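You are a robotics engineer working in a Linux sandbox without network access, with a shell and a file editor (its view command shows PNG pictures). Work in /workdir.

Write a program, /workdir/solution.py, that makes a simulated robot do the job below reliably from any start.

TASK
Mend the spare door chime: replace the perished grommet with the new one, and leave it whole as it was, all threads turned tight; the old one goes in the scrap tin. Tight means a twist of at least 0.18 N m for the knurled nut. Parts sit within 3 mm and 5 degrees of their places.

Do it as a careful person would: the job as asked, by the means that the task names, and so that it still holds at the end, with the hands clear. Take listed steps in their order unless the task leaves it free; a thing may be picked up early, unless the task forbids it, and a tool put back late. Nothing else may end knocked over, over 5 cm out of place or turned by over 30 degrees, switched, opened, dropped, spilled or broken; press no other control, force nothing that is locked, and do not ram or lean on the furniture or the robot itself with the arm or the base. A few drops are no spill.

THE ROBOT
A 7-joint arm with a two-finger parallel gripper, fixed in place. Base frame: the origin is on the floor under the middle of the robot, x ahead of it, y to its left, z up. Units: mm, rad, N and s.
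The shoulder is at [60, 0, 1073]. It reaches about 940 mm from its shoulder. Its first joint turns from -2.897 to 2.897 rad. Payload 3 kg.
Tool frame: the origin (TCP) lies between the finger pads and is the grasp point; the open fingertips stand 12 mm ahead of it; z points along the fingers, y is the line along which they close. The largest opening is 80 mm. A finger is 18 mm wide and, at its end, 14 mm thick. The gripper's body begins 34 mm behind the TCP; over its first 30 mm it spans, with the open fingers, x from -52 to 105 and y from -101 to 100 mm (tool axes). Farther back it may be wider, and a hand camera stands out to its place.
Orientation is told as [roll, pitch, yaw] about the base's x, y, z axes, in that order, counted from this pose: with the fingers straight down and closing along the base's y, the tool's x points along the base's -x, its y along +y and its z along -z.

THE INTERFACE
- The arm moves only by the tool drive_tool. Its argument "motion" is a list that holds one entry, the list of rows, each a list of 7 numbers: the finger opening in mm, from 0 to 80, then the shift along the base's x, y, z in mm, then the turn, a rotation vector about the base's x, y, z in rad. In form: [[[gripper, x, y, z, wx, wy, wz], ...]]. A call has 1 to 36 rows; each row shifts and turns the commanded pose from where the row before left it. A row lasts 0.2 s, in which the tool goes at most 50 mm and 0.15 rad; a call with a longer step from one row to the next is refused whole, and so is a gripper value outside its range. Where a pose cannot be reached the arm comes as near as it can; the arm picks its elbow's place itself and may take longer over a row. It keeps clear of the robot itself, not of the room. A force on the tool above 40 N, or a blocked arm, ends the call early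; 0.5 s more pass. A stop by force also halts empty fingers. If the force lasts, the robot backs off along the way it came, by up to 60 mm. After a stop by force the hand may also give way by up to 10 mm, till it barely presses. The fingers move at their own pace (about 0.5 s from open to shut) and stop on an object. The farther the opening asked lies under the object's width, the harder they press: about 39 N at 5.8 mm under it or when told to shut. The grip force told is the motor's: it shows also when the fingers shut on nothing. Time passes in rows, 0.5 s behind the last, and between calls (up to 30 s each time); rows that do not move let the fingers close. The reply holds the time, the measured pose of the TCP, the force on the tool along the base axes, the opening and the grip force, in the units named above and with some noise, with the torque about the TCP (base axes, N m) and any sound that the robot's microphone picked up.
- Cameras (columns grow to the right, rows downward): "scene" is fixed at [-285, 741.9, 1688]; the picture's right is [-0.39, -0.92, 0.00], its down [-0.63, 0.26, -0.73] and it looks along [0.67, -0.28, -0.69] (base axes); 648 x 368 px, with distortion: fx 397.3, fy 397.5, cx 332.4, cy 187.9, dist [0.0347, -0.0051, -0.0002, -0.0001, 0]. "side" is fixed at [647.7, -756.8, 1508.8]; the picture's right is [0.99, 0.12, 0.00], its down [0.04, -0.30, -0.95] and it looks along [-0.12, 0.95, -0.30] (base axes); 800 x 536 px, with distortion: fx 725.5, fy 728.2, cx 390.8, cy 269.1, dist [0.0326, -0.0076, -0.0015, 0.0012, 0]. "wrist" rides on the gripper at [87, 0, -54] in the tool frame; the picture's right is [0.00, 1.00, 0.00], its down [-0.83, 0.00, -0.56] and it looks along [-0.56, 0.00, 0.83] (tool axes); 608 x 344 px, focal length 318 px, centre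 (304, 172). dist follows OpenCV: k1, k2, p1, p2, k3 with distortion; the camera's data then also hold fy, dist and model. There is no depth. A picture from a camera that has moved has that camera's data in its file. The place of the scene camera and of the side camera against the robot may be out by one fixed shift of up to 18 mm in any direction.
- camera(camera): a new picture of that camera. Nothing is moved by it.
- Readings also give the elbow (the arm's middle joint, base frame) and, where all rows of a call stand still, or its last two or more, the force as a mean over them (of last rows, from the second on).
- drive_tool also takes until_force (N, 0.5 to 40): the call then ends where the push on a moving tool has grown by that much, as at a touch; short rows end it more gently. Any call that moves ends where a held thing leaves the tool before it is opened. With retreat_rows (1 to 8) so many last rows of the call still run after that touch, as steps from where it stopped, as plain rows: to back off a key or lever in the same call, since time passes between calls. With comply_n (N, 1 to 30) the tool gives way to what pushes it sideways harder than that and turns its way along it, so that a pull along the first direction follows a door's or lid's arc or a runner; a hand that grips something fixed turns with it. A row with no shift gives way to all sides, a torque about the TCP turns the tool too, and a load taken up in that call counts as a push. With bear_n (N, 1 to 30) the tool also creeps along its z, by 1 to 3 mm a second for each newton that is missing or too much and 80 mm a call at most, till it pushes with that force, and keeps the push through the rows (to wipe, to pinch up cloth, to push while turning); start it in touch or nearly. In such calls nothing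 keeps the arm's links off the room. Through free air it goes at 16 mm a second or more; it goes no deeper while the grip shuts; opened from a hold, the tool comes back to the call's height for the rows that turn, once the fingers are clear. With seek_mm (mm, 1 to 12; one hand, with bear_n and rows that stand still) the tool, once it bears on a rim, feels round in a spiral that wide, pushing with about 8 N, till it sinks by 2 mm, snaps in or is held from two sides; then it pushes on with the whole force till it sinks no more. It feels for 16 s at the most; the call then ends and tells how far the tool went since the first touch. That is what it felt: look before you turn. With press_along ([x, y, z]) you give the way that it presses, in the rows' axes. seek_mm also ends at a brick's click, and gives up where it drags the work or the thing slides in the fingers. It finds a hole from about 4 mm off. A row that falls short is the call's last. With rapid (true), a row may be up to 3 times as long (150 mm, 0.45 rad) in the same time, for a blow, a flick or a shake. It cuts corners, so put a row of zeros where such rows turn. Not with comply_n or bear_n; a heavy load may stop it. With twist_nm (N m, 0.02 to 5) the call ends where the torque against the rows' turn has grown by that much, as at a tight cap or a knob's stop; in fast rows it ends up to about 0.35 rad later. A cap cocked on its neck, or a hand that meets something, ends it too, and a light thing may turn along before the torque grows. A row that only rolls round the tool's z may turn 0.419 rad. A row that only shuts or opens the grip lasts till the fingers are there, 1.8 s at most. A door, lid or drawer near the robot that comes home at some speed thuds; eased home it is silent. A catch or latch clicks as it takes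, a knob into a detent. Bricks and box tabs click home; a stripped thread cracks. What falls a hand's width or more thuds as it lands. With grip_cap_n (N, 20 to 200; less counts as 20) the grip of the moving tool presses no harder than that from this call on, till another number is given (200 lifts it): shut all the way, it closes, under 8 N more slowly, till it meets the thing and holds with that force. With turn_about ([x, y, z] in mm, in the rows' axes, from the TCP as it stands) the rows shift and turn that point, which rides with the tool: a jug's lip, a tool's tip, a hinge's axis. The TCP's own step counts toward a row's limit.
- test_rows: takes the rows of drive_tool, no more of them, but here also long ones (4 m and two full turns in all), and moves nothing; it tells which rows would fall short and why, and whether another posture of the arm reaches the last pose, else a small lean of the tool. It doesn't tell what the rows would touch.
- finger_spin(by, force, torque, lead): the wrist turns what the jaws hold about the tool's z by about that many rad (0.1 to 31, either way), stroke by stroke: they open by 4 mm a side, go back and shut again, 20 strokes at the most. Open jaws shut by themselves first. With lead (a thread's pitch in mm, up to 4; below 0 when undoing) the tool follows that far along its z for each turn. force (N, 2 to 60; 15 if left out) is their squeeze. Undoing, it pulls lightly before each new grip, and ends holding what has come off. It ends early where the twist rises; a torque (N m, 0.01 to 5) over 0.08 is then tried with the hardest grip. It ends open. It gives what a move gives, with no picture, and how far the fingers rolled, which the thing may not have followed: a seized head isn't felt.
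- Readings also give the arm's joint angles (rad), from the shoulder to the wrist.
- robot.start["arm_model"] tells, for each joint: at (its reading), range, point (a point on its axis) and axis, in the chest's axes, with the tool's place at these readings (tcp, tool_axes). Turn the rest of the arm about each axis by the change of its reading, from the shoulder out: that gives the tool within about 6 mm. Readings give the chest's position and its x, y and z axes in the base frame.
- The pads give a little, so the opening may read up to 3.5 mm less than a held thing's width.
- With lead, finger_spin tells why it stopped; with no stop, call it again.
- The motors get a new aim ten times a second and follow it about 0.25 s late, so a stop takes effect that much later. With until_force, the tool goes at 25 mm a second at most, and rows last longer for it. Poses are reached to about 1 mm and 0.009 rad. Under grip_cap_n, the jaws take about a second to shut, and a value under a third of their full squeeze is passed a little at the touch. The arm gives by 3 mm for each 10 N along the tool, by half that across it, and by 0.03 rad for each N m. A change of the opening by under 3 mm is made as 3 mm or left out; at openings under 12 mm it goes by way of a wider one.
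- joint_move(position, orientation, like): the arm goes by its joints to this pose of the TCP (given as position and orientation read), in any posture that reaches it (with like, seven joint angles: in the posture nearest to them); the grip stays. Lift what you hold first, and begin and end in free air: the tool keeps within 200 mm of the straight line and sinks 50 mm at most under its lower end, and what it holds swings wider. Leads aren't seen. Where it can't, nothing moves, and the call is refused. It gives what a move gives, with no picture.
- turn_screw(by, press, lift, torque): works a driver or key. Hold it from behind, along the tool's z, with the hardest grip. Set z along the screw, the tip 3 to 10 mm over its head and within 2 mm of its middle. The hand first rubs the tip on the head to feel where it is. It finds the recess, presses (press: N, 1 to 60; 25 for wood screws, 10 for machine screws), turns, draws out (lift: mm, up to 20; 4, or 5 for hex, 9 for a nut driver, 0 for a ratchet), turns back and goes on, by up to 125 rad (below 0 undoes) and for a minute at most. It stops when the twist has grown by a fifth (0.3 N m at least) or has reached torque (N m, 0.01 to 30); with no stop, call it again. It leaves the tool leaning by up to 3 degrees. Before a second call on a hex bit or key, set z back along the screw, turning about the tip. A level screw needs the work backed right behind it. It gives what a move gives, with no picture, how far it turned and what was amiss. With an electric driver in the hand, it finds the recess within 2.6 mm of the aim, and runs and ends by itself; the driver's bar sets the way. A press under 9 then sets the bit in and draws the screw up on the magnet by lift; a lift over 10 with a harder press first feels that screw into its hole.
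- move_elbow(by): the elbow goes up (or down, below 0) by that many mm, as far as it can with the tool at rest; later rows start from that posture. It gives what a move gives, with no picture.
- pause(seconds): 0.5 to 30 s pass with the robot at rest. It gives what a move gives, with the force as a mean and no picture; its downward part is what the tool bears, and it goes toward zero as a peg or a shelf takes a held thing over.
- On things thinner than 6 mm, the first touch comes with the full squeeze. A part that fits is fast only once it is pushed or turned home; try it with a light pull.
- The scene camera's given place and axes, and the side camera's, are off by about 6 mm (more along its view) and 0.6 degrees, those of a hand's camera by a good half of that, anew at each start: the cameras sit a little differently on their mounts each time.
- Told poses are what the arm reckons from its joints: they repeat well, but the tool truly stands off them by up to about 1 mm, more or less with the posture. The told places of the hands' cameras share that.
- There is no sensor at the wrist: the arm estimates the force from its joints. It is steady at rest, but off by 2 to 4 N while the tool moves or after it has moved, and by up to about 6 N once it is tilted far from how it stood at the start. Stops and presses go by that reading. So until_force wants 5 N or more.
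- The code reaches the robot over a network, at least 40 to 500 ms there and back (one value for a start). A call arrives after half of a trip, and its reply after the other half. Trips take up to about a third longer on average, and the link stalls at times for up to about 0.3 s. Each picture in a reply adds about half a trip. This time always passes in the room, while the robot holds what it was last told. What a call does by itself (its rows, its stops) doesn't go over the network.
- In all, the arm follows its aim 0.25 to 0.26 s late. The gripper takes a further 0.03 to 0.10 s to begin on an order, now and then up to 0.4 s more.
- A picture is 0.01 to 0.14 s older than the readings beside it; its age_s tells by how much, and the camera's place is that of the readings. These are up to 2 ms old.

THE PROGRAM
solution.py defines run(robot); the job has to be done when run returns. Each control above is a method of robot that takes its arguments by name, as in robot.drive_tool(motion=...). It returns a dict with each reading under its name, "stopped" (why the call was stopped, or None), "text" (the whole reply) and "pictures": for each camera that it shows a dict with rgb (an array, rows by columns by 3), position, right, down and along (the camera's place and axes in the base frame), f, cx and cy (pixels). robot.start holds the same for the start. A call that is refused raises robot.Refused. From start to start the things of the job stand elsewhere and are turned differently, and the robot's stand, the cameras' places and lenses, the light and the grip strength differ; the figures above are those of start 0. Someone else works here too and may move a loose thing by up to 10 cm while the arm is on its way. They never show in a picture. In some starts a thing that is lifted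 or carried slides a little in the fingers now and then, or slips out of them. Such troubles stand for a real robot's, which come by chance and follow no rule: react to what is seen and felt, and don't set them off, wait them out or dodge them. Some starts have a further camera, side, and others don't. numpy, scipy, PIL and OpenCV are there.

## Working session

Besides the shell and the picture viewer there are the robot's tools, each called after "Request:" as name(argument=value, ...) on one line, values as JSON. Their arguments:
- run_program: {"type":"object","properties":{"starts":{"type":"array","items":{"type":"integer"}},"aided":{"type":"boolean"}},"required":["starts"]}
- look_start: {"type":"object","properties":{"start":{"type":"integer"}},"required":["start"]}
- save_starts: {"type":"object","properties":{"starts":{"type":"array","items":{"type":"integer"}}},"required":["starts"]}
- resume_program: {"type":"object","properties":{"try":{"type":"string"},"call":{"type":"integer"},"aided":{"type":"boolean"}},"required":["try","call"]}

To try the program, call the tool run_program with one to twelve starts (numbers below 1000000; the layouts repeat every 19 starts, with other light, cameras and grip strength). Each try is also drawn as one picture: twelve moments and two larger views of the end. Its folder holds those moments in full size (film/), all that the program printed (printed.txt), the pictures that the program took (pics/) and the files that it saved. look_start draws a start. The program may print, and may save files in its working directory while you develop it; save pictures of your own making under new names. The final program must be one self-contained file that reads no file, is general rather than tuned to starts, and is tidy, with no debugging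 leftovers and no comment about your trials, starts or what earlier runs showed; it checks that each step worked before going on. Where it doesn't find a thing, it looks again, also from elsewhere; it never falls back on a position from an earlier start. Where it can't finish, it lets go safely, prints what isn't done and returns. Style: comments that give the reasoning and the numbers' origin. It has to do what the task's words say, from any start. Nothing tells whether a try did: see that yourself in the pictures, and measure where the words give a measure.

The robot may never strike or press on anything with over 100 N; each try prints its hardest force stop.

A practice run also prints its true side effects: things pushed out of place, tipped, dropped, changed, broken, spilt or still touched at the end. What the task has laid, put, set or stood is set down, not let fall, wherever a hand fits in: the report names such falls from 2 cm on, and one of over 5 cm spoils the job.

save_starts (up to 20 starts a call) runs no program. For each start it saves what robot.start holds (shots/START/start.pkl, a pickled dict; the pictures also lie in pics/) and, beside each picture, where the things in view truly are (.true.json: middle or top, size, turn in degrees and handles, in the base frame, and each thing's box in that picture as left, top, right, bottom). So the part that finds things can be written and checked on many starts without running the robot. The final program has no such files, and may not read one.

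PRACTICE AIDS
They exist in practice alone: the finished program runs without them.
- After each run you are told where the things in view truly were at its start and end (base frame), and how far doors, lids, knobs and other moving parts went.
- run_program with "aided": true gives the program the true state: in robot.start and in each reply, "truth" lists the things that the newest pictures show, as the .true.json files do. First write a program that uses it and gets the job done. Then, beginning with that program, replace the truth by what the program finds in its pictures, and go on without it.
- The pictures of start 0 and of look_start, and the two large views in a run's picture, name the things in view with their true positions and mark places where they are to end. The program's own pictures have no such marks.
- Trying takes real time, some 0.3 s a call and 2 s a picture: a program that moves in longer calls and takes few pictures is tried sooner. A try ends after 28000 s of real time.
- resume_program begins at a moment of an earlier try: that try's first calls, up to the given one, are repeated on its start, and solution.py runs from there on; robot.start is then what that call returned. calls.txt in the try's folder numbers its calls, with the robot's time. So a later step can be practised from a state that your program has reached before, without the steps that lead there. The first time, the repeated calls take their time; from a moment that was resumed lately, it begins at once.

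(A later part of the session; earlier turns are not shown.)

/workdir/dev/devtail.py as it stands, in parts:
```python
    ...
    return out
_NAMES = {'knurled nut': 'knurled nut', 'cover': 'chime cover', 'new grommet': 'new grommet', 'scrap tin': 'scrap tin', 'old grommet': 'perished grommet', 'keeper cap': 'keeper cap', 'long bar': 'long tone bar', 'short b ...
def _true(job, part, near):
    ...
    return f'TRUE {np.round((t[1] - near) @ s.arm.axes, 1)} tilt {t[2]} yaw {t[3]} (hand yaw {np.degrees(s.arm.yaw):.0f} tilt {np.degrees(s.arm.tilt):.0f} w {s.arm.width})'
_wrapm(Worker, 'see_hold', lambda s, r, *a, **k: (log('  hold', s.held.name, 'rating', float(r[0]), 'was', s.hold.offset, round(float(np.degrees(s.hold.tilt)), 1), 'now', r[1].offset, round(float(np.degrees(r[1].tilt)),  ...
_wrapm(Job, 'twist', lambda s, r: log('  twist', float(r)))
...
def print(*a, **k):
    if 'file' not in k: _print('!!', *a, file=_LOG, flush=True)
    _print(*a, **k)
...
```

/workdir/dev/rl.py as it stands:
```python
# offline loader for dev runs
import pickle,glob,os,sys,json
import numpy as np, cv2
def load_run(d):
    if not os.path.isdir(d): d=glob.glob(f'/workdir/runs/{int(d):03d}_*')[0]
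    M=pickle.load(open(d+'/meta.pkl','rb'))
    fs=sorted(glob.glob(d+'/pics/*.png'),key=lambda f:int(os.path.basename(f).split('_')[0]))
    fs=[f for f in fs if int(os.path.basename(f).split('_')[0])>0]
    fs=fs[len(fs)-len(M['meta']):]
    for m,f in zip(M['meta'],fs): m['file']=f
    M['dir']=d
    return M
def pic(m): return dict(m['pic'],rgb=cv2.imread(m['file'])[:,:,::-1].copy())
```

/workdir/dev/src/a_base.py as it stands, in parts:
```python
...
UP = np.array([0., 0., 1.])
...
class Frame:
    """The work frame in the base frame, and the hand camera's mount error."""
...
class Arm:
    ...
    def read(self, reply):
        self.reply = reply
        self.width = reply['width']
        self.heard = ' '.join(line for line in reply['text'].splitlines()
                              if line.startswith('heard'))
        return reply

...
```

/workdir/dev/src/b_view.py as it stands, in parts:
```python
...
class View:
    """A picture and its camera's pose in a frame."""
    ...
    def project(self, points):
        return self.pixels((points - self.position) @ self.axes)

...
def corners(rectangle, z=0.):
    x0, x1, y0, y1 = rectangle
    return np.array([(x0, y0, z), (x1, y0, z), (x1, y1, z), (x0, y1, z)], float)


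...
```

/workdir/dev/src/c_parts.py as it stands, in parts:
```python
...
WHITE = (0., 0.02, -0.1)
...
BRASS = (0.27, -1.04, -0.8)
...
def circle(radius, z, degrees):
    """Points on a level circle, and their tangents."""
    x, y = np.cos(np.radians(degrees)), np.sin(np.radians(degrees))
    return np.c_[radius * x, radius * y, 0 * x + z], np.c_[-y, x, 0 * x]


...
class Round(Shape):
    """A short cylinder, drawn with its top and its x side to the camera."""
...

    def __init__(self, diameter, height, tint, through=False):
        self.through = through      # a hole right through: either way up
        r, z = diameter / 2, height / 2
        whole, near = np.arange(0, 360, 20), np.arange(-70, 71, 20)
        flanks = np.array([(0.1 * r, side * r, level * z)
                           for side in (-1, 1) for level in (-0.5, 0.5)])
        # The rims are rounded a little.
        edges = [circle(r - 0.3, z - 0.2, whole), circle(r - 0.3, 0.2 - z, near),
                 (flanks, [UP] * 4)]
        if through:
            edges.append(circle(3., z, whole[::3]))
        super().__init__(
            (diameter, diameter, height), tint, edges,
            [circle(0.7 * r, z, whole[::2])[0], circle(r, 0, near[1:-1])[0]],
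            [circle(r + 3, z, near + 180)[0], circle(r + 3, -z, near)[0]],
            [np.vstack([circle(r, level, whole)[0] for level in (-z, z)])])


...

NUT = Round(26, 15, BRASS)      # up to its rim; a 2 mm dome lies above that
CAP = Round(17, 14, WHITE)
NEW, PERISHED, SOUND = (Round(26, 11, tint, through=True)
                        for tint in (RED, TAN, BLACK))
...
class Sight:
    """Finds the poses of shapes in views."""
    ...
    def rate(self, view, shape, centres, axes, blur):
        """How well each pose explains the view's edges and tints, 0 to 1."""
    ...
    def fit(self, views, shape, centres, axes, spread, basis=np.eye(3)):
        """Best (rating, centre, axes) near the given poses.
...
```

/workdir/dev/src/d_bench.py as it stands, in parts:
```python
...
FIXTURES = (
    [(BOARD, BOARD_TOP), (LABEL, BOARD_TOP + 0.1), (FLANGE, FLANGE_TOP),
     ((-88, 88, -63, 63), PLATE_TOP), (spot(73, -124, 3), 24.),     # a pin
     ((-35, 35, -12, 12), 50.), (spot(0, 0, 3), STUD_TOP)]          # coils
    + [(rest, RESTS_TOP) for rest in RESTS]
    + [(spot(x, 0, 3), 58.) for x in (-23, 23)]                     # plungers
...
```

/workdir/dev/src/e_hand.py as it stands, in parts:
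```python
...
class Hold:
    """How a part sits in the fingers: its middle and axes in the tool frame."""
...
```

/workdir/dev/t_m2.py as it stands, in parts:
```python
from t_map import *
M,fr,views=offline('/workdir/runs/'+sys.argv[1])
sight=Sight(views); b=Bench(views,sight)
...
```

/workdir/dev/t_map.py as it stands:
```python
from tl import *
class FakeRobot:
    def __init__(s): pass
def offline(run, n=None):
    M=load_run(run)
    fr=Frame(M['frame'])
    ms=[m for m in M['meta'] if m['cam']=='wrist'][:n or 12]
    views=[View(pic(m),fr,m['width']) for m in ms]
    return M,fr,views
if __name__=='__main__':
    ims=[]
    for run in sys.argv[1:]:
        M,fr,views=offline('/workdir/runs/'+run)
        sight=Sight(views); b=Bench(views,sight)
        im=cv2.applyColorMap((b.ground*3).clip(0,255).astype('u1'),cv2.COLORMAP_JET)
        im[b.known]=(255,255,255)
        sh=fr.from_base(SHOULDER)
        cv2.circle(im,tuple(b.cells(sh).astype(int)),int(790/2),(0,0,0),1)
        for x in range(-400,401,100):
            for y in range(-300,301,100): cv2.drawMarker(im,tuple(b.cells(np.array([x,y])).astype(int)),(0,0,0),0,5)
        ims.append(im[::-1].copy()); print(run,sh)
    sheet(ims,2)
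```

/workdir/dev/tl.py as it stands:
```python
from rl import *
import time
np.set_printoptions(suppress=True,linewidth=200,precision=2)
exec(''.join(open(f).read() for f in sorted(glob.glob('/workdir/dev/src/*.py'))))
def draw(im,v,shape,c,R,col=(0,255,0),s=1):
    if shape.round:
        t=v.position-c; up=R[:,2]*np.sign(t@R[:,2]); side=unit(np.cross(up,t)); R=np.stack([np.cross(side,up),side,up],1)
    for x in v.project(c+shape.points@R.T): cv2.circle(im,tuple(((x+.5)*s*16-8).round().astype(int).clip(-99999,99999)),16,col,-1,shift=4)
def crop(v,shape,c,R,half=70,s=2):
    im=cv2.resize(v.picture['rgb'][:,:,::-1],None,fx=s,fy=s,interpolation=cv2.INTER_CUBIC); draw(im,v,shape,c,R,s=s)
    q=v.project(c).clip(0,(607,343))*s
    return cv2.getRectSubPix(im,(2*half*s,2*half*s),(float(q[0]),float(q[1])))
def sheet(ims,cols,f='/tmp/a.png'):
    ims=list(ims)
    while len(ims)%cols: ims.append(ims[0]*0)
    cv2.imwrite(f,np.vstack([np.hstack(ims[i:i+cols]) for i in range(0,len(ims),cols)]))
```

```bash
cd /workdir; for s in 0 1; do grep -v '^#' runs/017_start$s/log.txt | sed -n '/== clear a place/,$p' | cut -c1-200; done; grep -h 'heard\|stopped' runs/017_start0/log.txt | cut -c1-200
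```

```text
== clear a place for the cover call 74
== undo the nut call 74
  go [  0.    0.  107.5] 90 0
  hold knurled nut rating 0.65 was [-0.01  0.    6.7 ] 0.1 now [-0.01 -0.    4.89] -0.5 TRUE [ 0.1 -1.2  3.9] tilt 0 yaw 7 (hand yaw 90 tilt 0 w 25.0)
  go [-168.03  -60.05   32.39] 60 -1
  hold knurled nut rating 0.58 was [-0.01 -0.    4.89] -0.5 now [-0.01 -0.    4.21] 1.7 TRUE [-1.6 -0.3  3.1] tilt 1 yaw -23 (hand yaw 60 tilt -1 w 25.0)
== lift the cover off call 98
  go [  0.    0.  110.5] 0 0
  still cover True rating 0.71 [ 0.38 -0.05 45.  ] true-est [0.8 0.6 1. ] tilt 0 yaw 0
  still cover True rating 0.55 [ 0.49 -0.06 45.  ] true-est [0.7 0.7 1. ] tilt 0 yaw 0
  hold cover rating 0.55 was [ 0.17  0.   30.67] -0.0 now [ 0.52 -0.   30.67] -0.3 TRUE [-0.5  0.1 29.7] tilt 0 yaw 0 (hand yaw 0 tilt 0 w 39.7)
  go [202.    -0.39  80.67] -90 0
  hold cover rating 0.57 was [ 0.52 -0.   30.67] -0.3 now [ 0.52  0.   31.15] -0.5 TRUE [ 0.5  0.5 30.7] tilt 1 yaw -90 (hand yaw 270 tilt -0 w 40.0)
== clear the rests call 120
  go [ -25.79 -119.98   59.9 ] 165 0
  still new grommet True rating 0.73 [ -25.81 -119.97   17.5 ] true-est [0.8 1.1 0.5] tilt 0 yaw 158
  still new grommet True rating 0.63 [ -25.93 -119.92   17.5 ] true-est [0.9 1.  0.5] tilt 0 yaw 158
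  hold new grommet rating 0.55 was [-0.17  0.    7.97] 0.0 now [-0.78 -0.    7.97] 1.2 TRUE [ 0.5 -1.1  6.5] tilt 0 yaw 158 (hand yaw 165 tilt 0 w 22.1)
  go [ 168.   -132.62   33.49] 90 1
  hold new grommet rating 0.51 was [-0.78 -0.    7.97] 1.2 now [-0.78  0.    8.28] -0.3 TRUE [-0.5 -1.2  6. ] tilt 1 yaw 83 (hand yaw 90 tilt 1 w 22.1)
== lay the new grommet flat call 142
== find the perished grommet call 142
== pull a keeper cap off call 151
  go [-46.  -42.   86.8] 90 0
  still keeper cap True rating 0.74 [-45.76 -42.34  46.  ] true-est [0.2 0.5 1. ] tilt 0 yaw 0
  still keeper cap True rating 0.63 [-46.15 -41.96  46.  ] true-est [0.6 0.1 1. ] tilt 0 yaw 0
  hold keeper cap rating 0.5 was [-0.37  0.    6.37] 0.2 now [-0.67 -0.    6.37] 3.7 TRUE [-0.5 -0.8  5.4] tilt 0 yaw 0 (hand yaw 90 tilt 0 w 16.3)
  hold keeper cap rating 0.45 was [-0.67 -0.    6.37] 3.7 now [-0.67 -0.    6.8 ] 2.8 TRUE [-1.1 -0.8  5.3] tilt 0 yaw 0 (hand yaw 90 tilt 0 w 16.3)
  go [-168.   -132.33   33.82] 90 3
  hold keeper cap rating 0.48 was [-0.67 -0.    6.8 ] 2.8 now [-0.67 -0.    6.64] 2.9 TRUE [-0.4 -0.8  4.7] tilt 2 yaw 0 (hand yaw 90 tilt 3 w 16.3)
== pull a keeper cap off call 174
  go [ 46.  -42.   86.8] 90 0
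  still keeper cap True rating 0.71 [ 45.96 -42.26  46.  ] true-est [0.4 0.4 1. ] tilt 0 yaw 0
  still keeper cap True rating 0.57 [ 45.9  -42.09  46.  ] true-est [0.5 0.3 1. ] tilt 0 yaw 0
  hold keeper cap rating 0.5 was [0.1  0.   6.37] 0.1 now [-0.63 -0.    6.37] 6.0 TRUE [-0.2 -0.6  5.4] tilt 0 yaw 0 (hand yaw 90 tilt 0 w 16.3)
  hold keeper cap rating 0.42 was [-0.63 -0.    6.37] 6.0 now [-0.63 -0.   11.97] 1.4 TRUE [-0.4 -1.2  5.3] tilt 0 yaw 0 (hand yaw 90 tilt 0 w 16.0)
  go [ 103.83 -116.3    50.98] 60 1
  hold keeper cap rating 0.52 was [-0.63 -0.   11.97] 1.4 now [-0.63 -0.    7.03] 3.2 TRUE [-1.  -0.9  5.4] tilt 2 yaw -30 (hand yaw 60 tilt 1 w 16.0)
== lift the tone bar off call 197
!! lift the tone bar off: the hand cannot get at the long bar
!! lift the tone bar off: the hand cannot get at the long bar
!! lift the tone bar off: the hand cannot get at the long bar
!! lift the tone bar off: the hand cannot get at the long bar
== clear a place for the cover call 74
== undo the nut call 74
  go [  0.    0.  107.5] 90 0
  hold knurled nut rating 0.63 was [-0.01  0.    6.9 ] 0.1 now [-0.01 -0.    7.24] -2.9 TRUE [-0.   1.   5.1] tilt 0 yaw 7 (hand yaw 90 tilt 0 w 25.2)
  go [-168.19  -60.33   34.73] 60 -3
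  hold knurled nut rating 0.57 was [-0.01 -0.    7.24] -2.9 now [-0.01  0.    6.65] 0.4 TRUE [0.8 0.  5. ] tilt 3 yaw -23 (hand yaw 60 tilt -3 w 25.2)
== lift the cover off call 100
  go [  0.    0.  110.5] 0 0
  still cover True rating 0.72 [-0.37  0.11 45.  ] true-est [-0.8 -0.3  0. ] tilt 0 yaw 0
  still cover True rating 0.54 [-1.02  0.41 45.  ] true-est [-0.1 -0.6  0. ] tilt 0 yaw 0
  hold cover rating 0.56 was [ 0.52  0.   30.44] -0.1 now [3.000e-02 0.000e+00 3.044e+01] 0.3 TRUE [ 0.6 -0.3 30.4] tilt 0 yaw 0 (hand yaw 0 tilt 0 w 39.8)
  go [ 2.000e+02 -1.800e-01  8.044e+01] -90 0
  hold cover rating 0.58 was [3.000e-02 0.000e+00 3.044e+01] 0.3 now [ 3.000e-02 -0.000e+00  3.119e+01] -0.4 TRUE [-0.2 -1.3 30.7] tilt 0 yaw -90 (hand yaw 270 tilt 0 w 39.8)
== clear the rests call 122
== lay the new grommet flat call 122
== find the perished grommet call 122
== pull a keeper cap off call 131
  go [-46.  -42.   86.8] 90 0
  still keeper cap True rating 0.73 [-45.98 -43.01  46.  ] true-est [-1.   0.9  0. ] tilt 0 yaw 0
  still keeper cap True rating 0.58 [-46.2  -43.72  46.  ] true-est [-0.8  1.6  0. ] tilt 0 yaw 0
  hold keeper cap rating 0.48 was [0.57 0.   6.04] 0.2 now [-1.36  0.    6.04] 7.3 TRUE [-1.1  0.6  5. ] tilt 0 yaw 0 (hand yaw 90 tilt 0 w 16.1)
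  hold keeper cap rating 0.44 was [-1.36  0.    6.04] 7.3 now [-1.36  0.    6.32] 7.5 TRUE [-1.5  0.4  5.5] tilt 0 yaw 0 (hand yaw 90 tilt 0 w 16.1)
  go [-168.   -108.52   33.45] 90 8
  hold keeper cap rating 0.52 was [-1.36  0.    6.32] 7.5 now [-1.36  0.    6.86] 3.2 TRUE [-0.5  0.5  5.4] tilt 8 yaw 0 (hand yaw 90 tilt 8 w 16.1)
== pull a keeper cap off call 154
  go [ 46.  -42.   86.8] 90 0
  still keeper cap True rating 0.73 [ 45.78 -42.93  46.  ] true-est [-0.8  1.1  0. ] tilt 0 yaw 0
  still keeper cap True rating 0.53 [ 45.7  -43.76  46.  ] true-est [-0.7  1.9  0. ] tilt 0 yaw 0
  hold keeper cap rating 0.49 was [0.87 0.   5.64] 0.2 now [-1.29  0.    5.64] 8.7 TRUE [-1.1  0.6  5.6] tilt 0 yaw 0 (hand yaw 90 tilt 0 w 16.1)
  hold keeper cap rating 0.4 was [-1.29  0.    5.64] 8.7 now [-1.29  0.    3.79] 19.7 TRUE [-1.3  0.4  5.4] tilt 0 yaw 0 (hand yaw 90 tilt 0 w 16.1)
  go [-168.   -107.94   31.  ] 90 20
  hold keeper cap rating 0.49 was [-1.29  0.    3.79] 19.7 now [-1.29  0.   18.45] 15.2 TRUE [-0.3  0.4  5.1] tilt 19 yaw 0 (hand yaw 90 tilt 20 w 16.1)
  go [ 167.95 -132.03   31.  ] 210 20
  hold keeper cap rating 0.52 was [-1.29  0.    3.79] 19.7 now [-1.29 -0.    7.02] 39.6 TRUE [-2.2 -0.1  5.5] tilt 19 yaw 120 (hand yaw 210 tilt 20 w 16.1)
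== lift the tone bar off call 184
!! lift the tone bar off: the hand cannot get at the long bar
!! lift the tone bar off: the hand cannot get at the long bar
!! lift the tone bar off: the hand cannot get at the long bar
!! lift the tone bar off: the hand cannot get at the long bar
# 97 drive_ 15 t 293.5 [-168.4  -60.1   13.4] F [-0.2, 0.8, 1.2] Tz 0.01 w 25.0 {'until_force': 6.0} stopped in row 13: the force on the tool changed by as much as was asked; the commanded pose now li
# 119 drive_ 15 t 326.8 [2.023e+02 1.000e-01 6.120e+01] F [0.6, 1.2, 0.1] Tz -0.08 w 40.0 {'until_force': 6.0} stopped in row 13: the force on the tool changed by as much as was asked; the commanded p
# 141 drive_ 15 t 353.7 [ 168.6 -132.5   13.6] F [-0.3, 0.5, 1.5] Tz 0.1 w 22.1 {'until_force': 6.0} stopped in row 13: the force on the tool changed by as much as was asked; the commanded pose now li
# 164 drive_ 8 t 375.4 [-45.6 -42.2  73.4] F [-0.1, 0.3, -4.3] Tz -0.18 w 16.3  heard: pop
# 173 drive_ 15 t 385.6 [-167.9 -132.1   13.8] F [-0.3, 0.7, 0.6] Tz -0.09 w 16.0 {'until_force': 6.0} stopped in row 13: the force on the tool changed by as much as was asked; the commanded pose now 
# 182 drive_ 4 t 395.3 [ 46.4 -42.1  52.4] F [-0.3, -0.2, 0.1] Tz -0.01 w 26.2 {'until_force': 6.0} stopped in row 4: the force on the tool changed by as much as was asked; the commanded pose now lies
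# 188 drive_ 8 t 401.5 [ 46.5 -42.2  74.3] F [-0.1, 0.8, -2.0] Tz -0.07 w 16.0  heard: pop
# 196 drive_ 15 t 410.7 [ 104.1 -116.2   25.5] F [0.5, 0.6, 0.5] Tz 0.07 w 16.0 {'until_force': 6.0} stopped in row 15: the force on the tool changed by as much as was asked; the commanded pose now li
```

```bash
cd /workdir/dev; cat > t_h.py <<'E'
from tl import *
ims=[]
for run in sys.argv[1:]:
    M=load_run('/workdir/runs/'+run)
    for m in M['meta']:
        if 'held' in m and m['held']!='cover':
            im=pic(m)['rgb'][:,:,::-1]
            c=cv2.resize(im[110:250,214:394],None,fx=1.4,fy=1.4,interpolation=cv2.INTER_CUBIC)
            cv2.putText(c,f"{run[4:]} {m['n']}",(2,12),0,0.45,(0,255,0),1)
            ims.append(c)
sheet(ims,5)
E
python3 t_h.py 017_start0 017_start1
```

```text
(no output)
```

View /tmp/a.png

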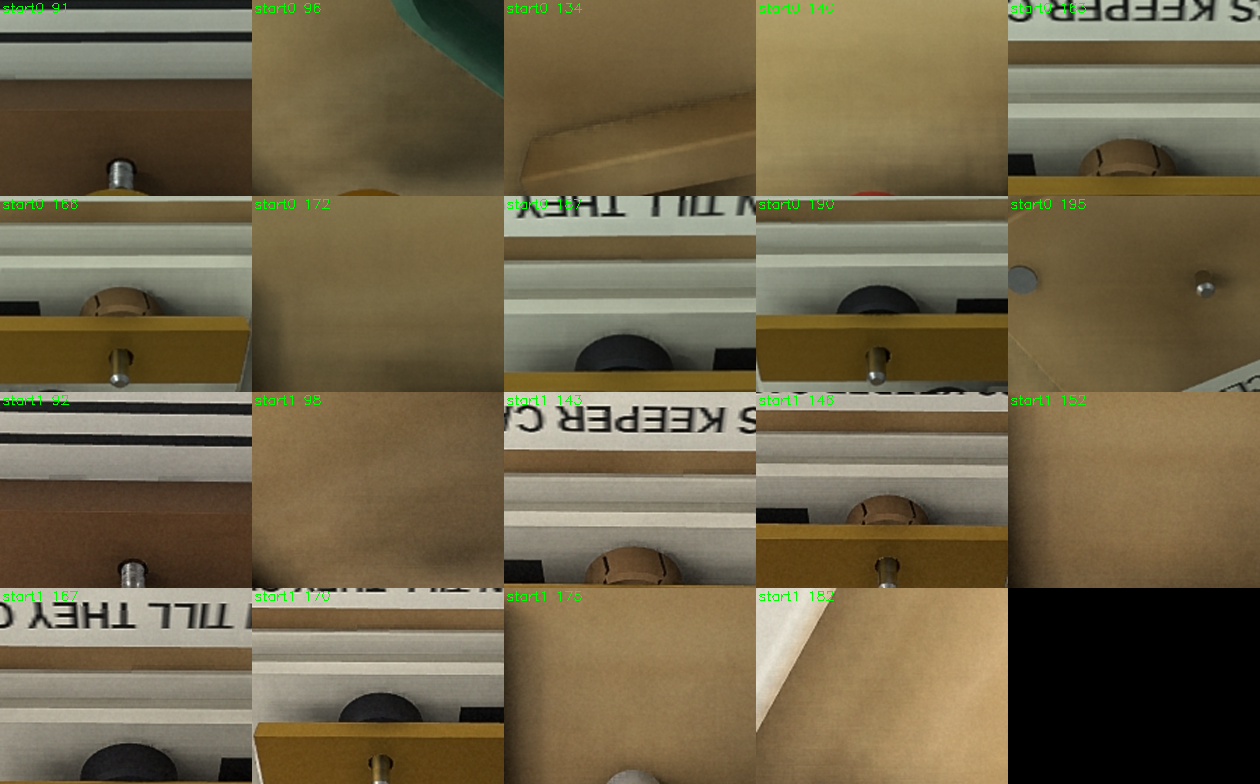

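```bash
cd /workdir/dev; sed -i 's/im\[110:250,214:394\],None,fx=1.4,fy=1.4/im[224:344,224:384],None,fx=1.6,fy=1.6/' t_h.py; python3 t_h.py 017_start0 017_start1
```

```text
(no output)
```

View /tmp/a.png

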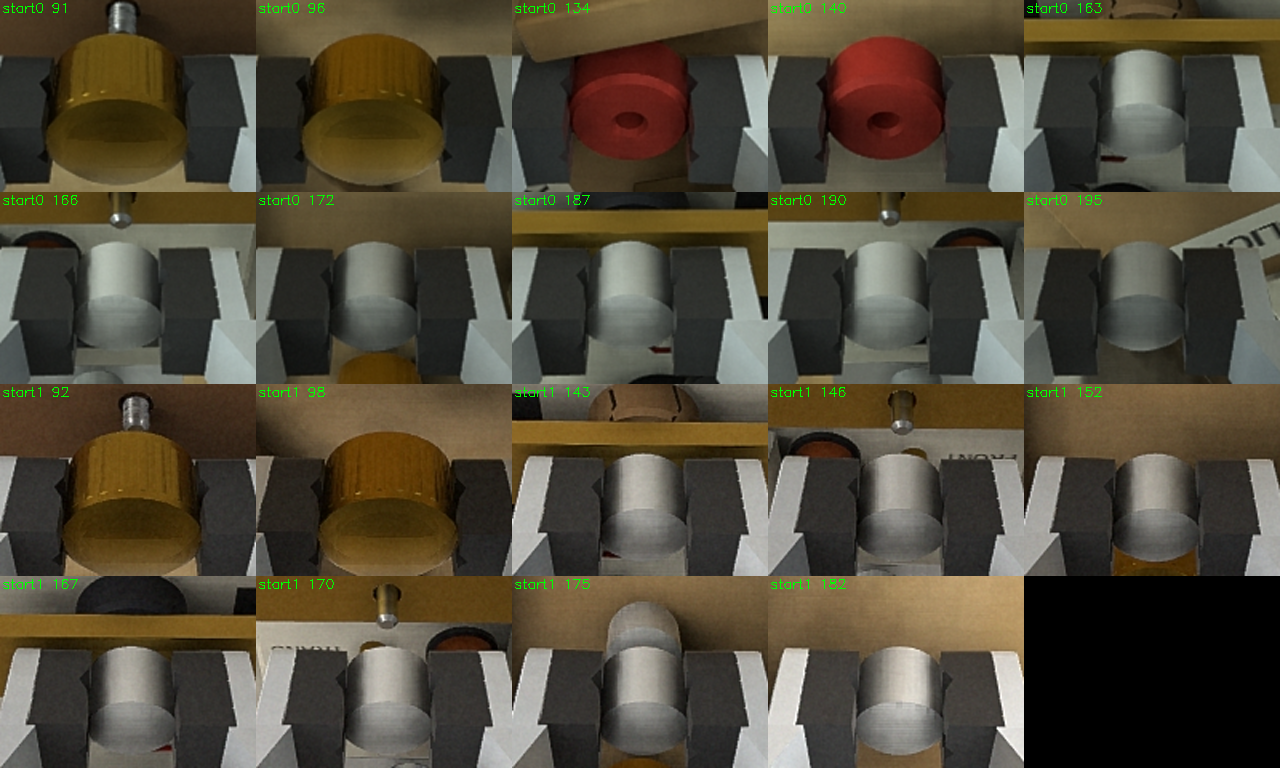

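```bash
cd /workdir/dev; cat > t_h2.py <<'E'
from tl import *
ims=[]
SH={'knurled nut':NUT,'keeper cap':CAP,'new grommet':NEW,'old grommet':PERISHED}
for run in sys.argv[1:]:
    M=load_run('/workdir/runs/'+run); fr=Frame(M['frame']); print(fr.values)
    last=None
    for m in M['meta']:
        if 'held' in m and m['held'] in SH:
            v=View(pic(m),fr)
            if last is None or m['held']!=last[0] or m['n']-last[2]>12: last=[m['held'],m['offset'],m['n'],m['hold_axes']]
            last[2]=m['n']
            s=4
            im=cv2.resize(v.picture['rgb'][:,:,::-1],None,fx=s,fy=s,interpolation=cv2.INTER_CUBIC)
            im=(255*(im/255.)**0.7).astype('u1')
            draw(im,v,SH[m['held']],m['tcp']+m['axes']@last[1],m['axes']@last[3],s=s)
            c=im[236*s:344*s,264*s:344*s].copy()
            cv2.putText(c,f"{run[4:]} {m['n']}",(2,12),0,0.45,(0,255,0),1)
            ims.append(c)
sheet([ims[i] for i in (0,3,4,5,9,12,15,16)],4)
E
python3 t_h2.py 017_start0 017_start1
```

```text
[  0.     0.     0.01   2.63   2.44  -1.09 439.76 582.39 899.03  -0.79]
[ -0.    -0.    -0.01  -0.2   -2.37  -1.78 511.95 510.36 899.96  -0.79]
```

View /tmp/a.png

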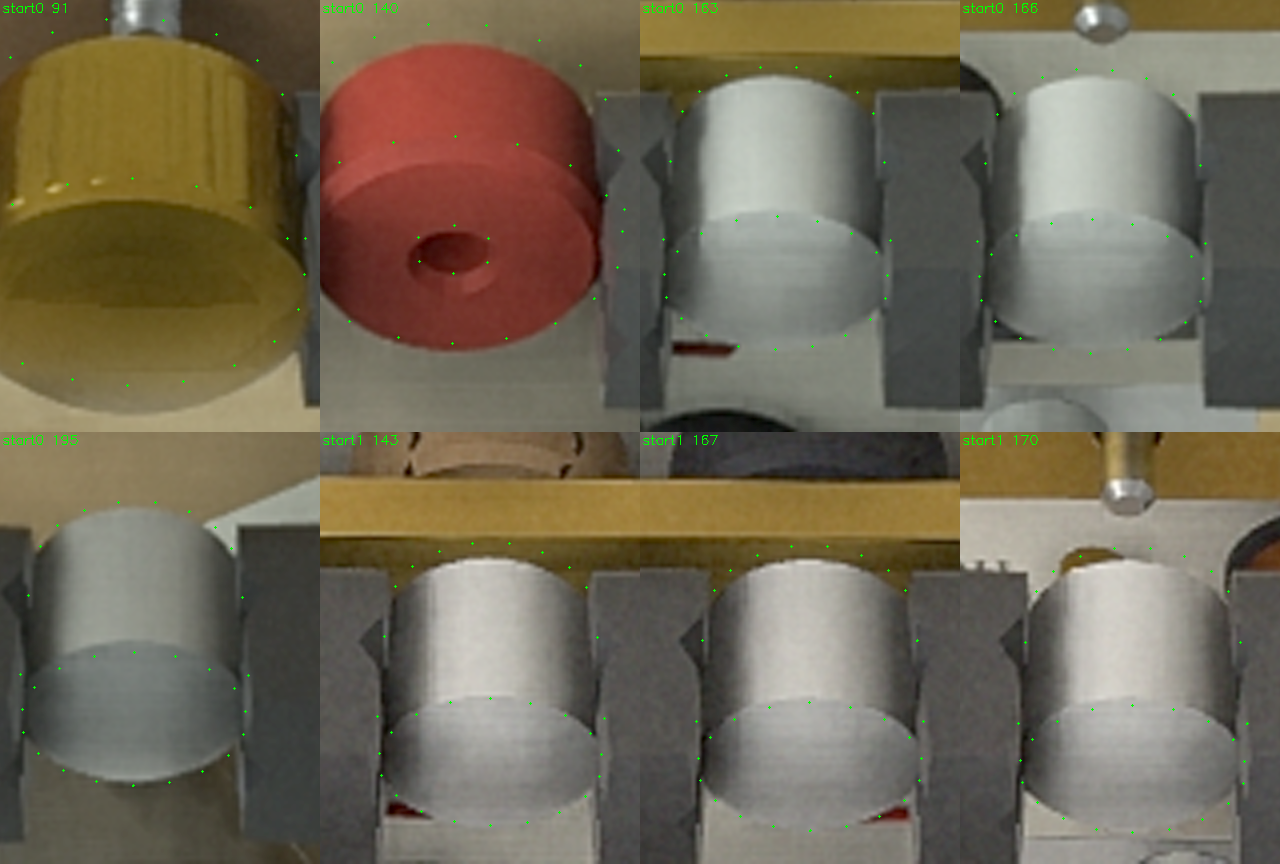

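```bash
cd /workdir/dev; python3 - <<'E'
p='src/c_parts.py'; s=open(p).read()
s=s.replace('''    def __init__(self, diameter, height, tint, through=False):
        self.through = through      # a hole right through: either way up
''','''    def __init__(self, diameter, height, tint, bevels, through=False):
        self.through = through      # a hole right through: either way up
''')
s=s.replace('''        # The rims are rounded a little.
        edges = [circle(r - 0.3, z - 0.2, whole), circle(r - 0.3, 0.2 - z, near),
                 (flanks, [UP] * 4)]
''','''        top, bottom = bevels        # how far inside each rim its edge is seen
        edges = [circle(r - top, z - top, whole),
                 circle(r - bottom, bottom - z, near), (flanks, [UP] * 4)]
''')
s=s.replace('''NUT = Round(26, 15, BRASS)      # up to its rim; a 2 mm dome lies above that
CAP = Round(17, 14, WHITE)
NEW, PERISHED, SOUND = (Round(26, 11, tint, through=True)''','''NUT = Round(26, 15, BRASS, (0.3, 0.3))      # without the 2 mm dome on its top
CAP = Round(16.4, 14, WHITE, (0.2, 0.9))
NEW, PERISHED, SOUND = (Round(26, 11, tint, (0.6, 0.6), through=True)''')
open(p,'w').write(s)
E
cat > t_h3.py <<'E'
from t_map import *
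SH={'knurled nut':NUT,'keeper cap':CAP,'new grommet':NEW,'old grommet':PERISHED}
for run in sys.argv[1:]:
    M,fr,views=offline('/workdir/runs/'+run); sight=Sight(views)
    last=None
    for m in M['meta']:
        if 'held' in m and m['held'] in SH:
            v=View(pic(m),fr)
            if last is None or m['held']!=last[0] or m['n']-last[2]>12: last=[m['held'],m['offset'],m['n'],m['hold_axes']]
            last[2]=m['n']
            tool=m['axes']; c=m['tcp']+tool@last[1]; R=tool@last[3]; sh=SH[m['held']]
            dz=np.arange(-3,12.1,1.)
            r=sight.rate(v,sh,c+dz[:,None]*tool[:,2],np.tile(R,(len(dz),1,1)),1.1)
            ra,c2,R2=sight.fit([v],sh,c,R,(0,0,3,0,0.06,0),tool)
            h=Hold(c2,R2,m['tcp'],tool)
            print(m['n'],m['held'][-6:],(r*100).round().astype(int),round(ra,2),h.offset-last[1],round(np.degrees(h.tilt),1))
E
python3 t_h3.py 017_start0 017_start1; grep -h "width\|w 2[0-9]" ../runs/00[5-8]_start0/printed.txt | head -40 | cut -c1-160
```

```text
91 ed nut [41 64 54 48 43 46 45 39 32 31 30 24 25 28 30 31] 0.65 [-0.   -0.   -1.81] 0.1
96 ed nut [49 54 45 41 34 31 31 29 22 21 22 16 14 16 22 27] 0.58 [-0.    0.   -2.49] 1.5
134 rommet [35 44 51 56 35 29 27 27 27 26 26 28 27 25 21 17] 0.57 [ 0.   -0.   -0.36] 1.0
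140 rommet [34 46 51 48 33 33 28 28 28 27 29 34 32 27 24 20] 0.52 [-0.   -0.   -0.81] 1.4
163 er cap [39 37 32 48 52 41 40 37 35 26 24 26 32 29 29 35] 0.55 [0.  0.  0.5] 1.1
166 er cap [29 27 29 41 42 35 35 34 34 37 36 34 35 32 27 29] 0.48 [ 0.  -0.   0.3] 3.0
172 er cap [29 26 28 46 46 35 32 31 30 25 22 24 26 23 20 24] 0.52 [0.   0.   0.29] 2.8
187 er cap [37 36 34 46 52 44 40 36 36 27 24 27 32 31 30 34] 0.53 [0.   0.   0.65] 0.6
190 er cap [30 31 27 40 40 34 33 32 36 39 35 36 37 32 27 29] 0.45 [-0.    0.    0.19] 3.5
195 er cap [25 23 26 42 45 33 27 24 25 23 20 21 19 20 19 25] 0.51 [ 0.   -0.    0.51] 2.3
92 ed nut [36 36 59 59 46 41 43 38 34 34 28 29 32 26 30 27] 0.64 [ 0.    0.   -0.53] 0.3
98 ed nut [30 31 47 56 44 35 33 28 29 28 24 20 18 17 14 16] 0.57 [-0.   -0.    0.72] -4.1
143 er cap [33 28 39 54 46 39 40 34 31 21 24 29 28 30 28 37] 0.56 [ 0.   -0.    0.03] 1.9
146 er cap [34 28 28 43 37 36 35 36 33 29 32 37 36 31 30 35] 0.44 [-0.    0.   -0.19] 4.8
152 er cap [25 22 36 52 37 29 34 30 26 23 24 21 21 23 21 29] 0.54 [-0.    0.   -0.15] 3.5
167 er cap [34 31 34 50 46 37 40 36 29 22 25 25 27 30 25 33] 0.54 [0.   0.   0.16] 2.0
170 er cap [36 30 27 38 33 34 37 37 35 31 34 35 32 29 28 34] 0.38 [-0.    0.   -4.05] 4.8
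175 er cap [30 24 26 44 49 38 36 37 36 35 36 37 41 41 41 44] 0.54 [ 0.   -0.    0.55] 2.6
182 er cap [34 26 43 57 37 36 35 36 30 27 26 23 24 22 22 30] 0.59 [ 0.   -0.   -0.11] 1.9
go t 193.1 p [439.9, 582.1, 1038.6] o [0.011, 0.003, -1.66] F [0.0, 1.3, -2.7] T [-0.2, -0.01, -0.14] w 25.3 ff 23.2 stop None []
go t 199.8 p [439.1, 583.0, 1038.7] o [0.0, -0.004, 0.794] F [-0.5, 0.3, -2.2] T [-0.15, -0.1, -0.05] w 25.3 ff 23.0 stop None []
go t 202.7 p [388.0, 373.8, 1039.6] o [-0.003, 0.0, 0.784] F [-0.2, 0.8, -2.8] T [-0.09, 0.07, -0.1] w 25.3 ff 23.3 stop None []
go t 204.8 p [388.5, 373.5, 935.1] o [0.005, 0.009, 0.783] F [-0.1, 0.9, -1.2] T [-0.16, 0.12, -0.15] w 25.3 ff 23.4 stop None []
go t 206.4 p [388.1, 373.3, 921.8] o [0.0, -0.003, 0.784] F [-0.5, -0.3, 0.9] T [-0.1, -0.04, 0.02] w 25.3 ff 23.2 stop stopped in row 5: the force on the tool 
width: 16.0
width: 16.0
go t 287.2 p [411.0, 552.4, 1000.5] o [0.007, 0.005, -0.782] F [-1.3, 1.6, -1.1] T [-0.18, -0.13, -0.01] w 26.9 ff 0.0 stop  []
go t 288.4 p [411.4, 552.7, 975.7] o [0.007, 0.005, -0.78] F [-0.3, -0.1, -1.0] T [-0.04, 0.08, -0.04] w 26.9 ff 0.3 stop  []
go t 290.5 p [411.0, 552.5, 959.4] o [0.005, 0.005, -0.78] F [-0.6, 0.1, -0.8] T [-0.01, 0.02, 0.07] w 26.9 ff 0.1 stop stopped in row 7: the force on the tool 
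width: 26.9
go t 291.9 p [411.3, 552.5, 974.9] o [0.007, 0.005, -0.779] F [-0.5, 1.7, -1.9] T [-0.19, -0.03, -0.01] w 26.9 ff 0.1 stop  []
go t 292.8 p [400.9, 563.2, 975.0] o [0.005, 0.005, -0.78] F [0.5, 0.2, -1.1] T [-0.11, 0.06, -0.25] w 26.9 ff 0.0 stop  []
go t 293.7 p [400.5, 563.4, 960.5] o [0.007, 0.005, -0.78] F [-0.2, 1.2, -1.5] T [-0.23, -0.07, -0.06] w 26.9 ff 0.0 stop  []
go t 295.6 p [400.6, 563.6, 948.6] o [0.007, 0.005, -0.78] F [-1.0, 0.0, 1.6] T [-0.12, -0.09, -0.07] w 26.9 ff 0.1 stop stopped in row 5: the force on the tool
go t 296.4 p [400.6, 563.2, 975.0] o [0.005, 0.005, -0.78] F [-0.2, 1.0, -1.9] T [-0.29, -0.01, -0.04] w 26.9 ff 0.0 stop  []
go t 297.4 p [396.6, 567.0, 975.2] o [0.005, 0.005, -0.78] F [1.2, 0.5, -1.1] T [-0.11, -0.1, -0.09] w 26.9 ff 0.0 stop  []
go t 298.2 p [396.7, 567.0, 960.4] o [0.005, 0.005, -0.78] F [0.0, 0.9, -0.3] T [-0.11, -0.05, -0.07] w 26.9 ff 0.1 stop  []
go t 299.9 p [396.5, 567.2, 945.3] o [0.007, 0.005, -0.778] F [-0.9, 0.9, 0.9] T [-0.13, -0.14, 0.12] w 26.9 ff 0.2 stop  []
go t 300.8 p [396.8, 566.7, 974.5] o [0.006, 0.005, -0.778] F [-0.4, 1.4, -1.7] T [-0.09, 0.02, -0.09] w 26.9 ff 0.0 stop  []
go t 301.7 p [392.8, 570.3, 975.4] o [0.005, 0.005, -0.78] F [0.6, 0.6, -1.2] T [-0.07, -0.16, -0.08] w 26.9 ff 0.0 stop  []
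go t 302.6 p [393.0, 570.4, 960.1] o [0.005, 0.005, -0.78] F [0.0, 1.4, 0.2] T [-0.13, -0.03, -0.06] w 26.9 ff 0.1 stop  []
go t 304.3 p [393.1, 570.3, 944.6] o [0.005, 0.005, -0.78] F [0.1, 2.1, 1.6] T [-0.36, -0.07, 0.07] w 26.9 ff 0.1 stop  []
go t 305.2 p [392.8, 570.3, 974.6] o [0.005, 0.005, -0.78] F [0.3, 1.0, -1.5] T [-0.02, 0.03, -0.03] w 26.9 ff 0.1 stop  []
go t 306.1 p [410.9, 552.4, 999.5] o [0.005, 0.007, -0.779] F [-0.2, 1.0, -0.3] T [-0.17, 0.0, -0.07] w 26.9 ff 0.1 stop  []
go t 307.1 p [392.7, 570.3, 974.7] o [-0.002, 0.002, -0.789] F [-0.2, 0.1, -1.5] T [-0.14, -0.09, -0.08] w 26.9 ff 0.0 stop  []
go t 309.2 p [393.2, 570.6, 944.7] o [-0.002, 0.002, -0.789] F [-0.4, -0.1, 1.4] T [-0.23, -0.06, -0.08] w 26.9 ff 0.0 stop  []
grip t 330.2 p [377.9, 586.1, 935.6] o [-0.002, -0.004, 0.782] F [-0.4, 0.4, 1.1] T [-0.12, -0.13, 0.07] w 25.0 ff 38.9 stop  []
go t 333.1 p [378.4, 585.9, 944.9] o [-0.002, -0.004, 0.782] F [0.0, 0.8, -1.7] T [-0.16, 0.03, 0.13] w 25.0 ff 38.4 stop  []
go t 335.4 p [378.6, 585.7, 974.8] o [-0.002, -0.002, 0.782] F [-0.2, 1.6, -3.0] T [-0.26, 0.04, -0.16] w 25.0 ff 39.3 stop  []
go t 338.6 p [188.1, 696.5, 979.7] o [0.0, -0.002, 0.782] F [1.4, 1.2, -1.2] T [-0.21, 0.33, -0.05] w 25.0 ff 39.1 stop  []
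go t 340.7 p [188.1, 697.1, 929.4] o [-0.002, 0.0, 1.149] F [0.1, 0.3, -0.7] T [-0.18, 0.05, 0.05] w 25.0 ff 38.8 stop  []
go t 342.7 p [188.4, 697.1, 917.8] o [-0.002, 0.0, 1.149] F [-0.7, 0.5, 1.3] T [-0.12, 0.0, 0.15] w 25.0 ff 38.5 stop stopped in row 7: the force on the tool ch
grip t 359.8 p [188.2, 697.1, 917.9] o [-0.002, 0.003, 1.166] F [-0.2, 0.9, -0.4] T [-0.2, 0.11, 0.02] w 21.8 ff 39.3 stop  []
go t 360.9 p [186.2, 696.0, 979.4] o [-0.002, 0.005, 1.168] F [-0.7, 0.5, -1.1] T [-0.06, -0.02, -0.12] w 21.8 ff 39.2 stop  []
go t 362.8 p [376.5, 585.3, 979.9] o [-0.005, 0.002, 0.796] F [-0.3, 1.6, -0.7] T [-0.24, -0.06, -0.13] w 21.8 ff 39.4 stop  []
go t 363.9 p [376.9, 585.6, 970.5] o [-0.005, 0.0, 0.798] F [-0.2, 0.9, 0.2] T [-0.15, -0.06, -0.02] w 21.8 ff 39.1 stop  []
settle t 364.8 p [376.9, 585.6, 969.1] o [-0.005, 0.0, 0.798] F [-0.4, 0.4, 0.1] T [-0.07, -0.12, 0.02] w 21.8 ff 39.2 stop  []
settle t 365.6 p [378.1, 585.1, 968.1] o [-0.005, 0.0, 0.798] F [-0.6, 1.3, -0.2] T [-0.36, -0.07, -0.03] w 21.8 ff 39.3 stop  []
settle t 366.5 p [377.0, 585.4, 967.0] o [-0.005, 0.0, 0.798] F [0.0, 1.6, -0.6] T [-0.3, 0.05, 0.15] w 21.8 ff 39.0 stop  []
```

```bash
cd /workdir/dev; cat > t_f.py <<'E'
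from tl import *
M=load_run('/workdir/runs/017_start1'); fr=Frame(M['frame'])
ims=[]
for m in M['meta']:
    if 122<m['n']<132:
        v=View(pic(m),fr); s=2
        im=cv2.resize(v.picture['rgb'][:,:,::-1],None,fx=s,fy=s,interpolation=cv2.INTER_CUBIC)
        for f,top in FIXTURES:
            cv2.polylines(im,[((v.project(corners(f,top))+.5)*s).round().astype(np.int32)],True,(0,255,0),1)
        ims.append(im)
sheet(ims,1)
E
python3 t_f.py
```

```text
(no output)
```

View /tmp/a.png

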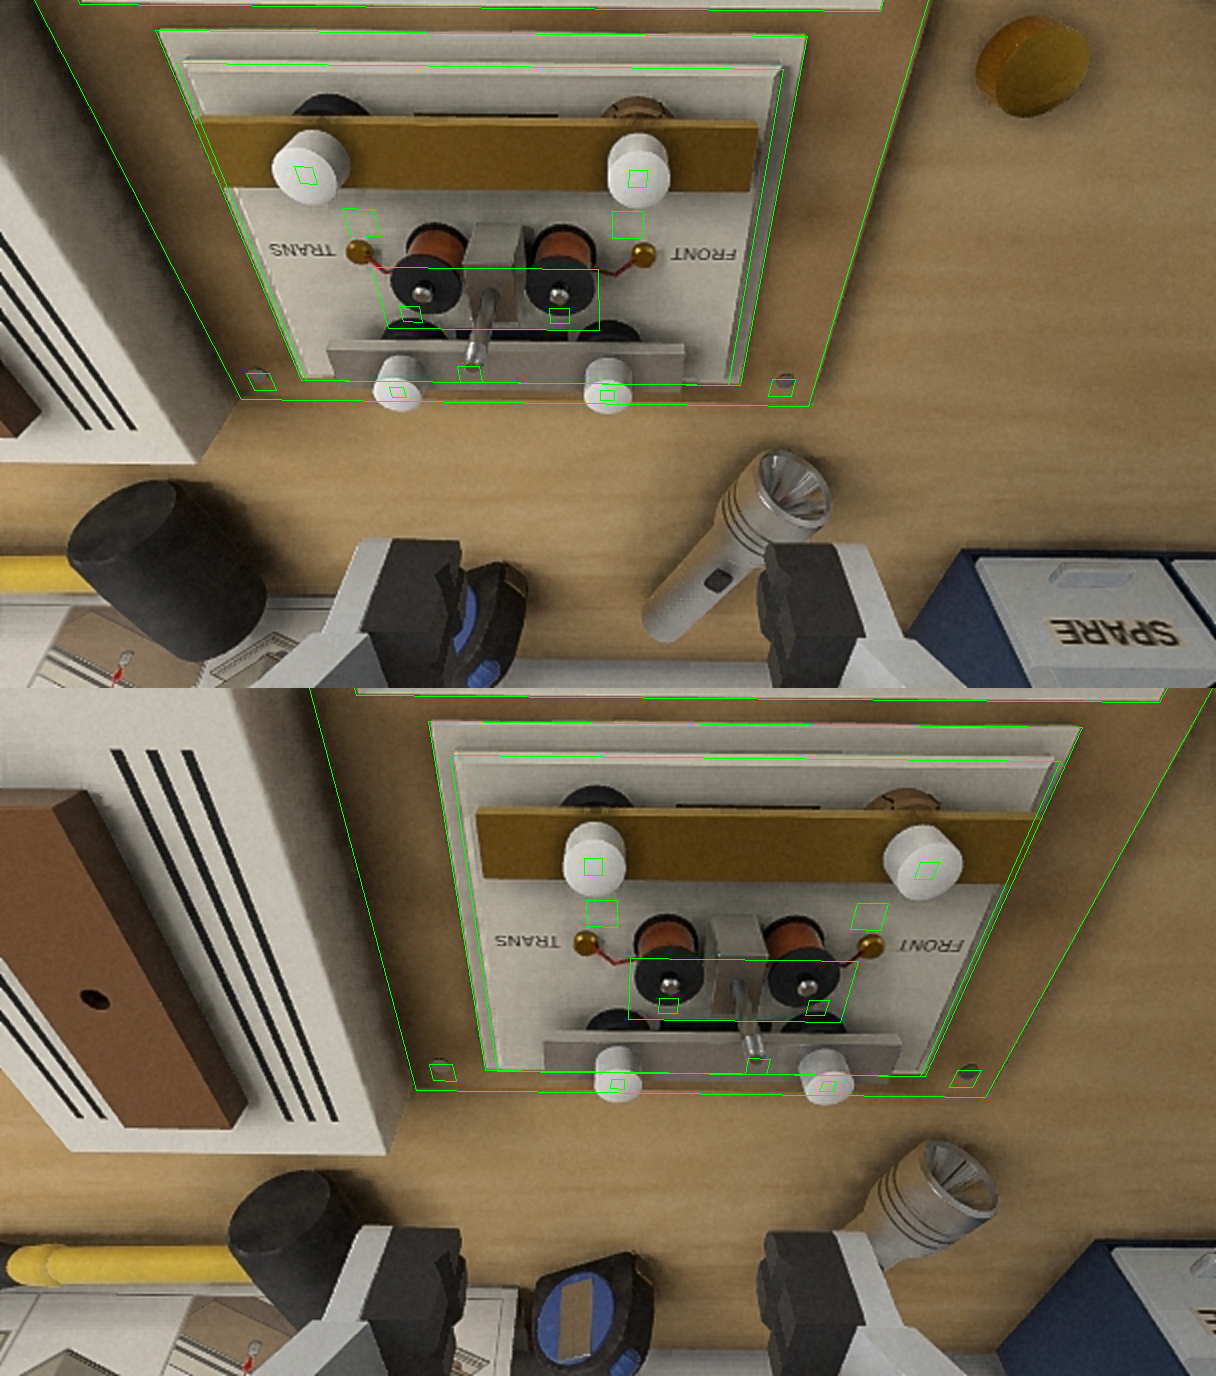

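```bash
cd /workdir/dev; cat > t_f2.py <<'E'
from tl import *
from scipy.optimize import least_squares
M=load_run('/workdir/runs/017_start1'); fr=Frame(M['frame'])
V=[View(pic(m),fr) for m in M['meta'] if 122<m['n']<132]
P={'plunger-':((559,295),(807,299)),'plunger+':((422,293),(670,297)),'stud':((476,357),(754,362)),'term+':((358,251),(586,254)),'term-':((644,255),(871,257)),'coil+':((425,283),(668,287)),'coil-':((561,286),(805,289)),'coil- edge':((596,286),(840,289)),'br1':((467,262),(711,265)),'br2':((516,263),(763,267)),'br3':((513,320),(762,322)),'cap':((311,175),(594,178))}
for k,q in P.items():
    r=least_squares(lambda x:np.concatenate([v.project(x)-(np.array(a)/2-.5) for v,a in zip(V,q)]),[0,0,40.]); print(k,r.x,r.fun)
E
python3 t_f2.py
```

```text
plunger- [-22.24  -0.32  47.65] [-0.   0.1  0.  -0.1]
plunger+ [21.78 -0.69 47.91] [-0.    0.11  0.   -0.11]
stud [-0.46  0.45 77.48] [-0.    0.21  0.   -0.21]
term+ [49.61 -1.44 24.14] [ 0.   -0.05 -0.    0.05]
term- [-50.41  -0.27  22.53] [ 0.   -0.32 -0.    0.32]
coil+ [22.08 -0.73 42.37] [-0.    0.13  0.   -0.13]
coil- [-22.59  -0.71  42.91] [ 0.   -0.13 -0.    0.13]
coil- edge [-34.03  -0.75  42.74] [ 0.   -0.14 -0.    0.14]
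br1 [ 8.21 -6.62 38.33] [ 0.   -0.11 -0.    0.11]
br2 [-8.18 -7.69 40.53] [-0.    0.12  0.   -0.12]
br3 [-7.67  5.12 53.48] [ 0.01 -0.42 -0.01  0.42]
cap [ 45.85 -40.91  47.39] [ 0.   -0.19 -0.    0.19]
```

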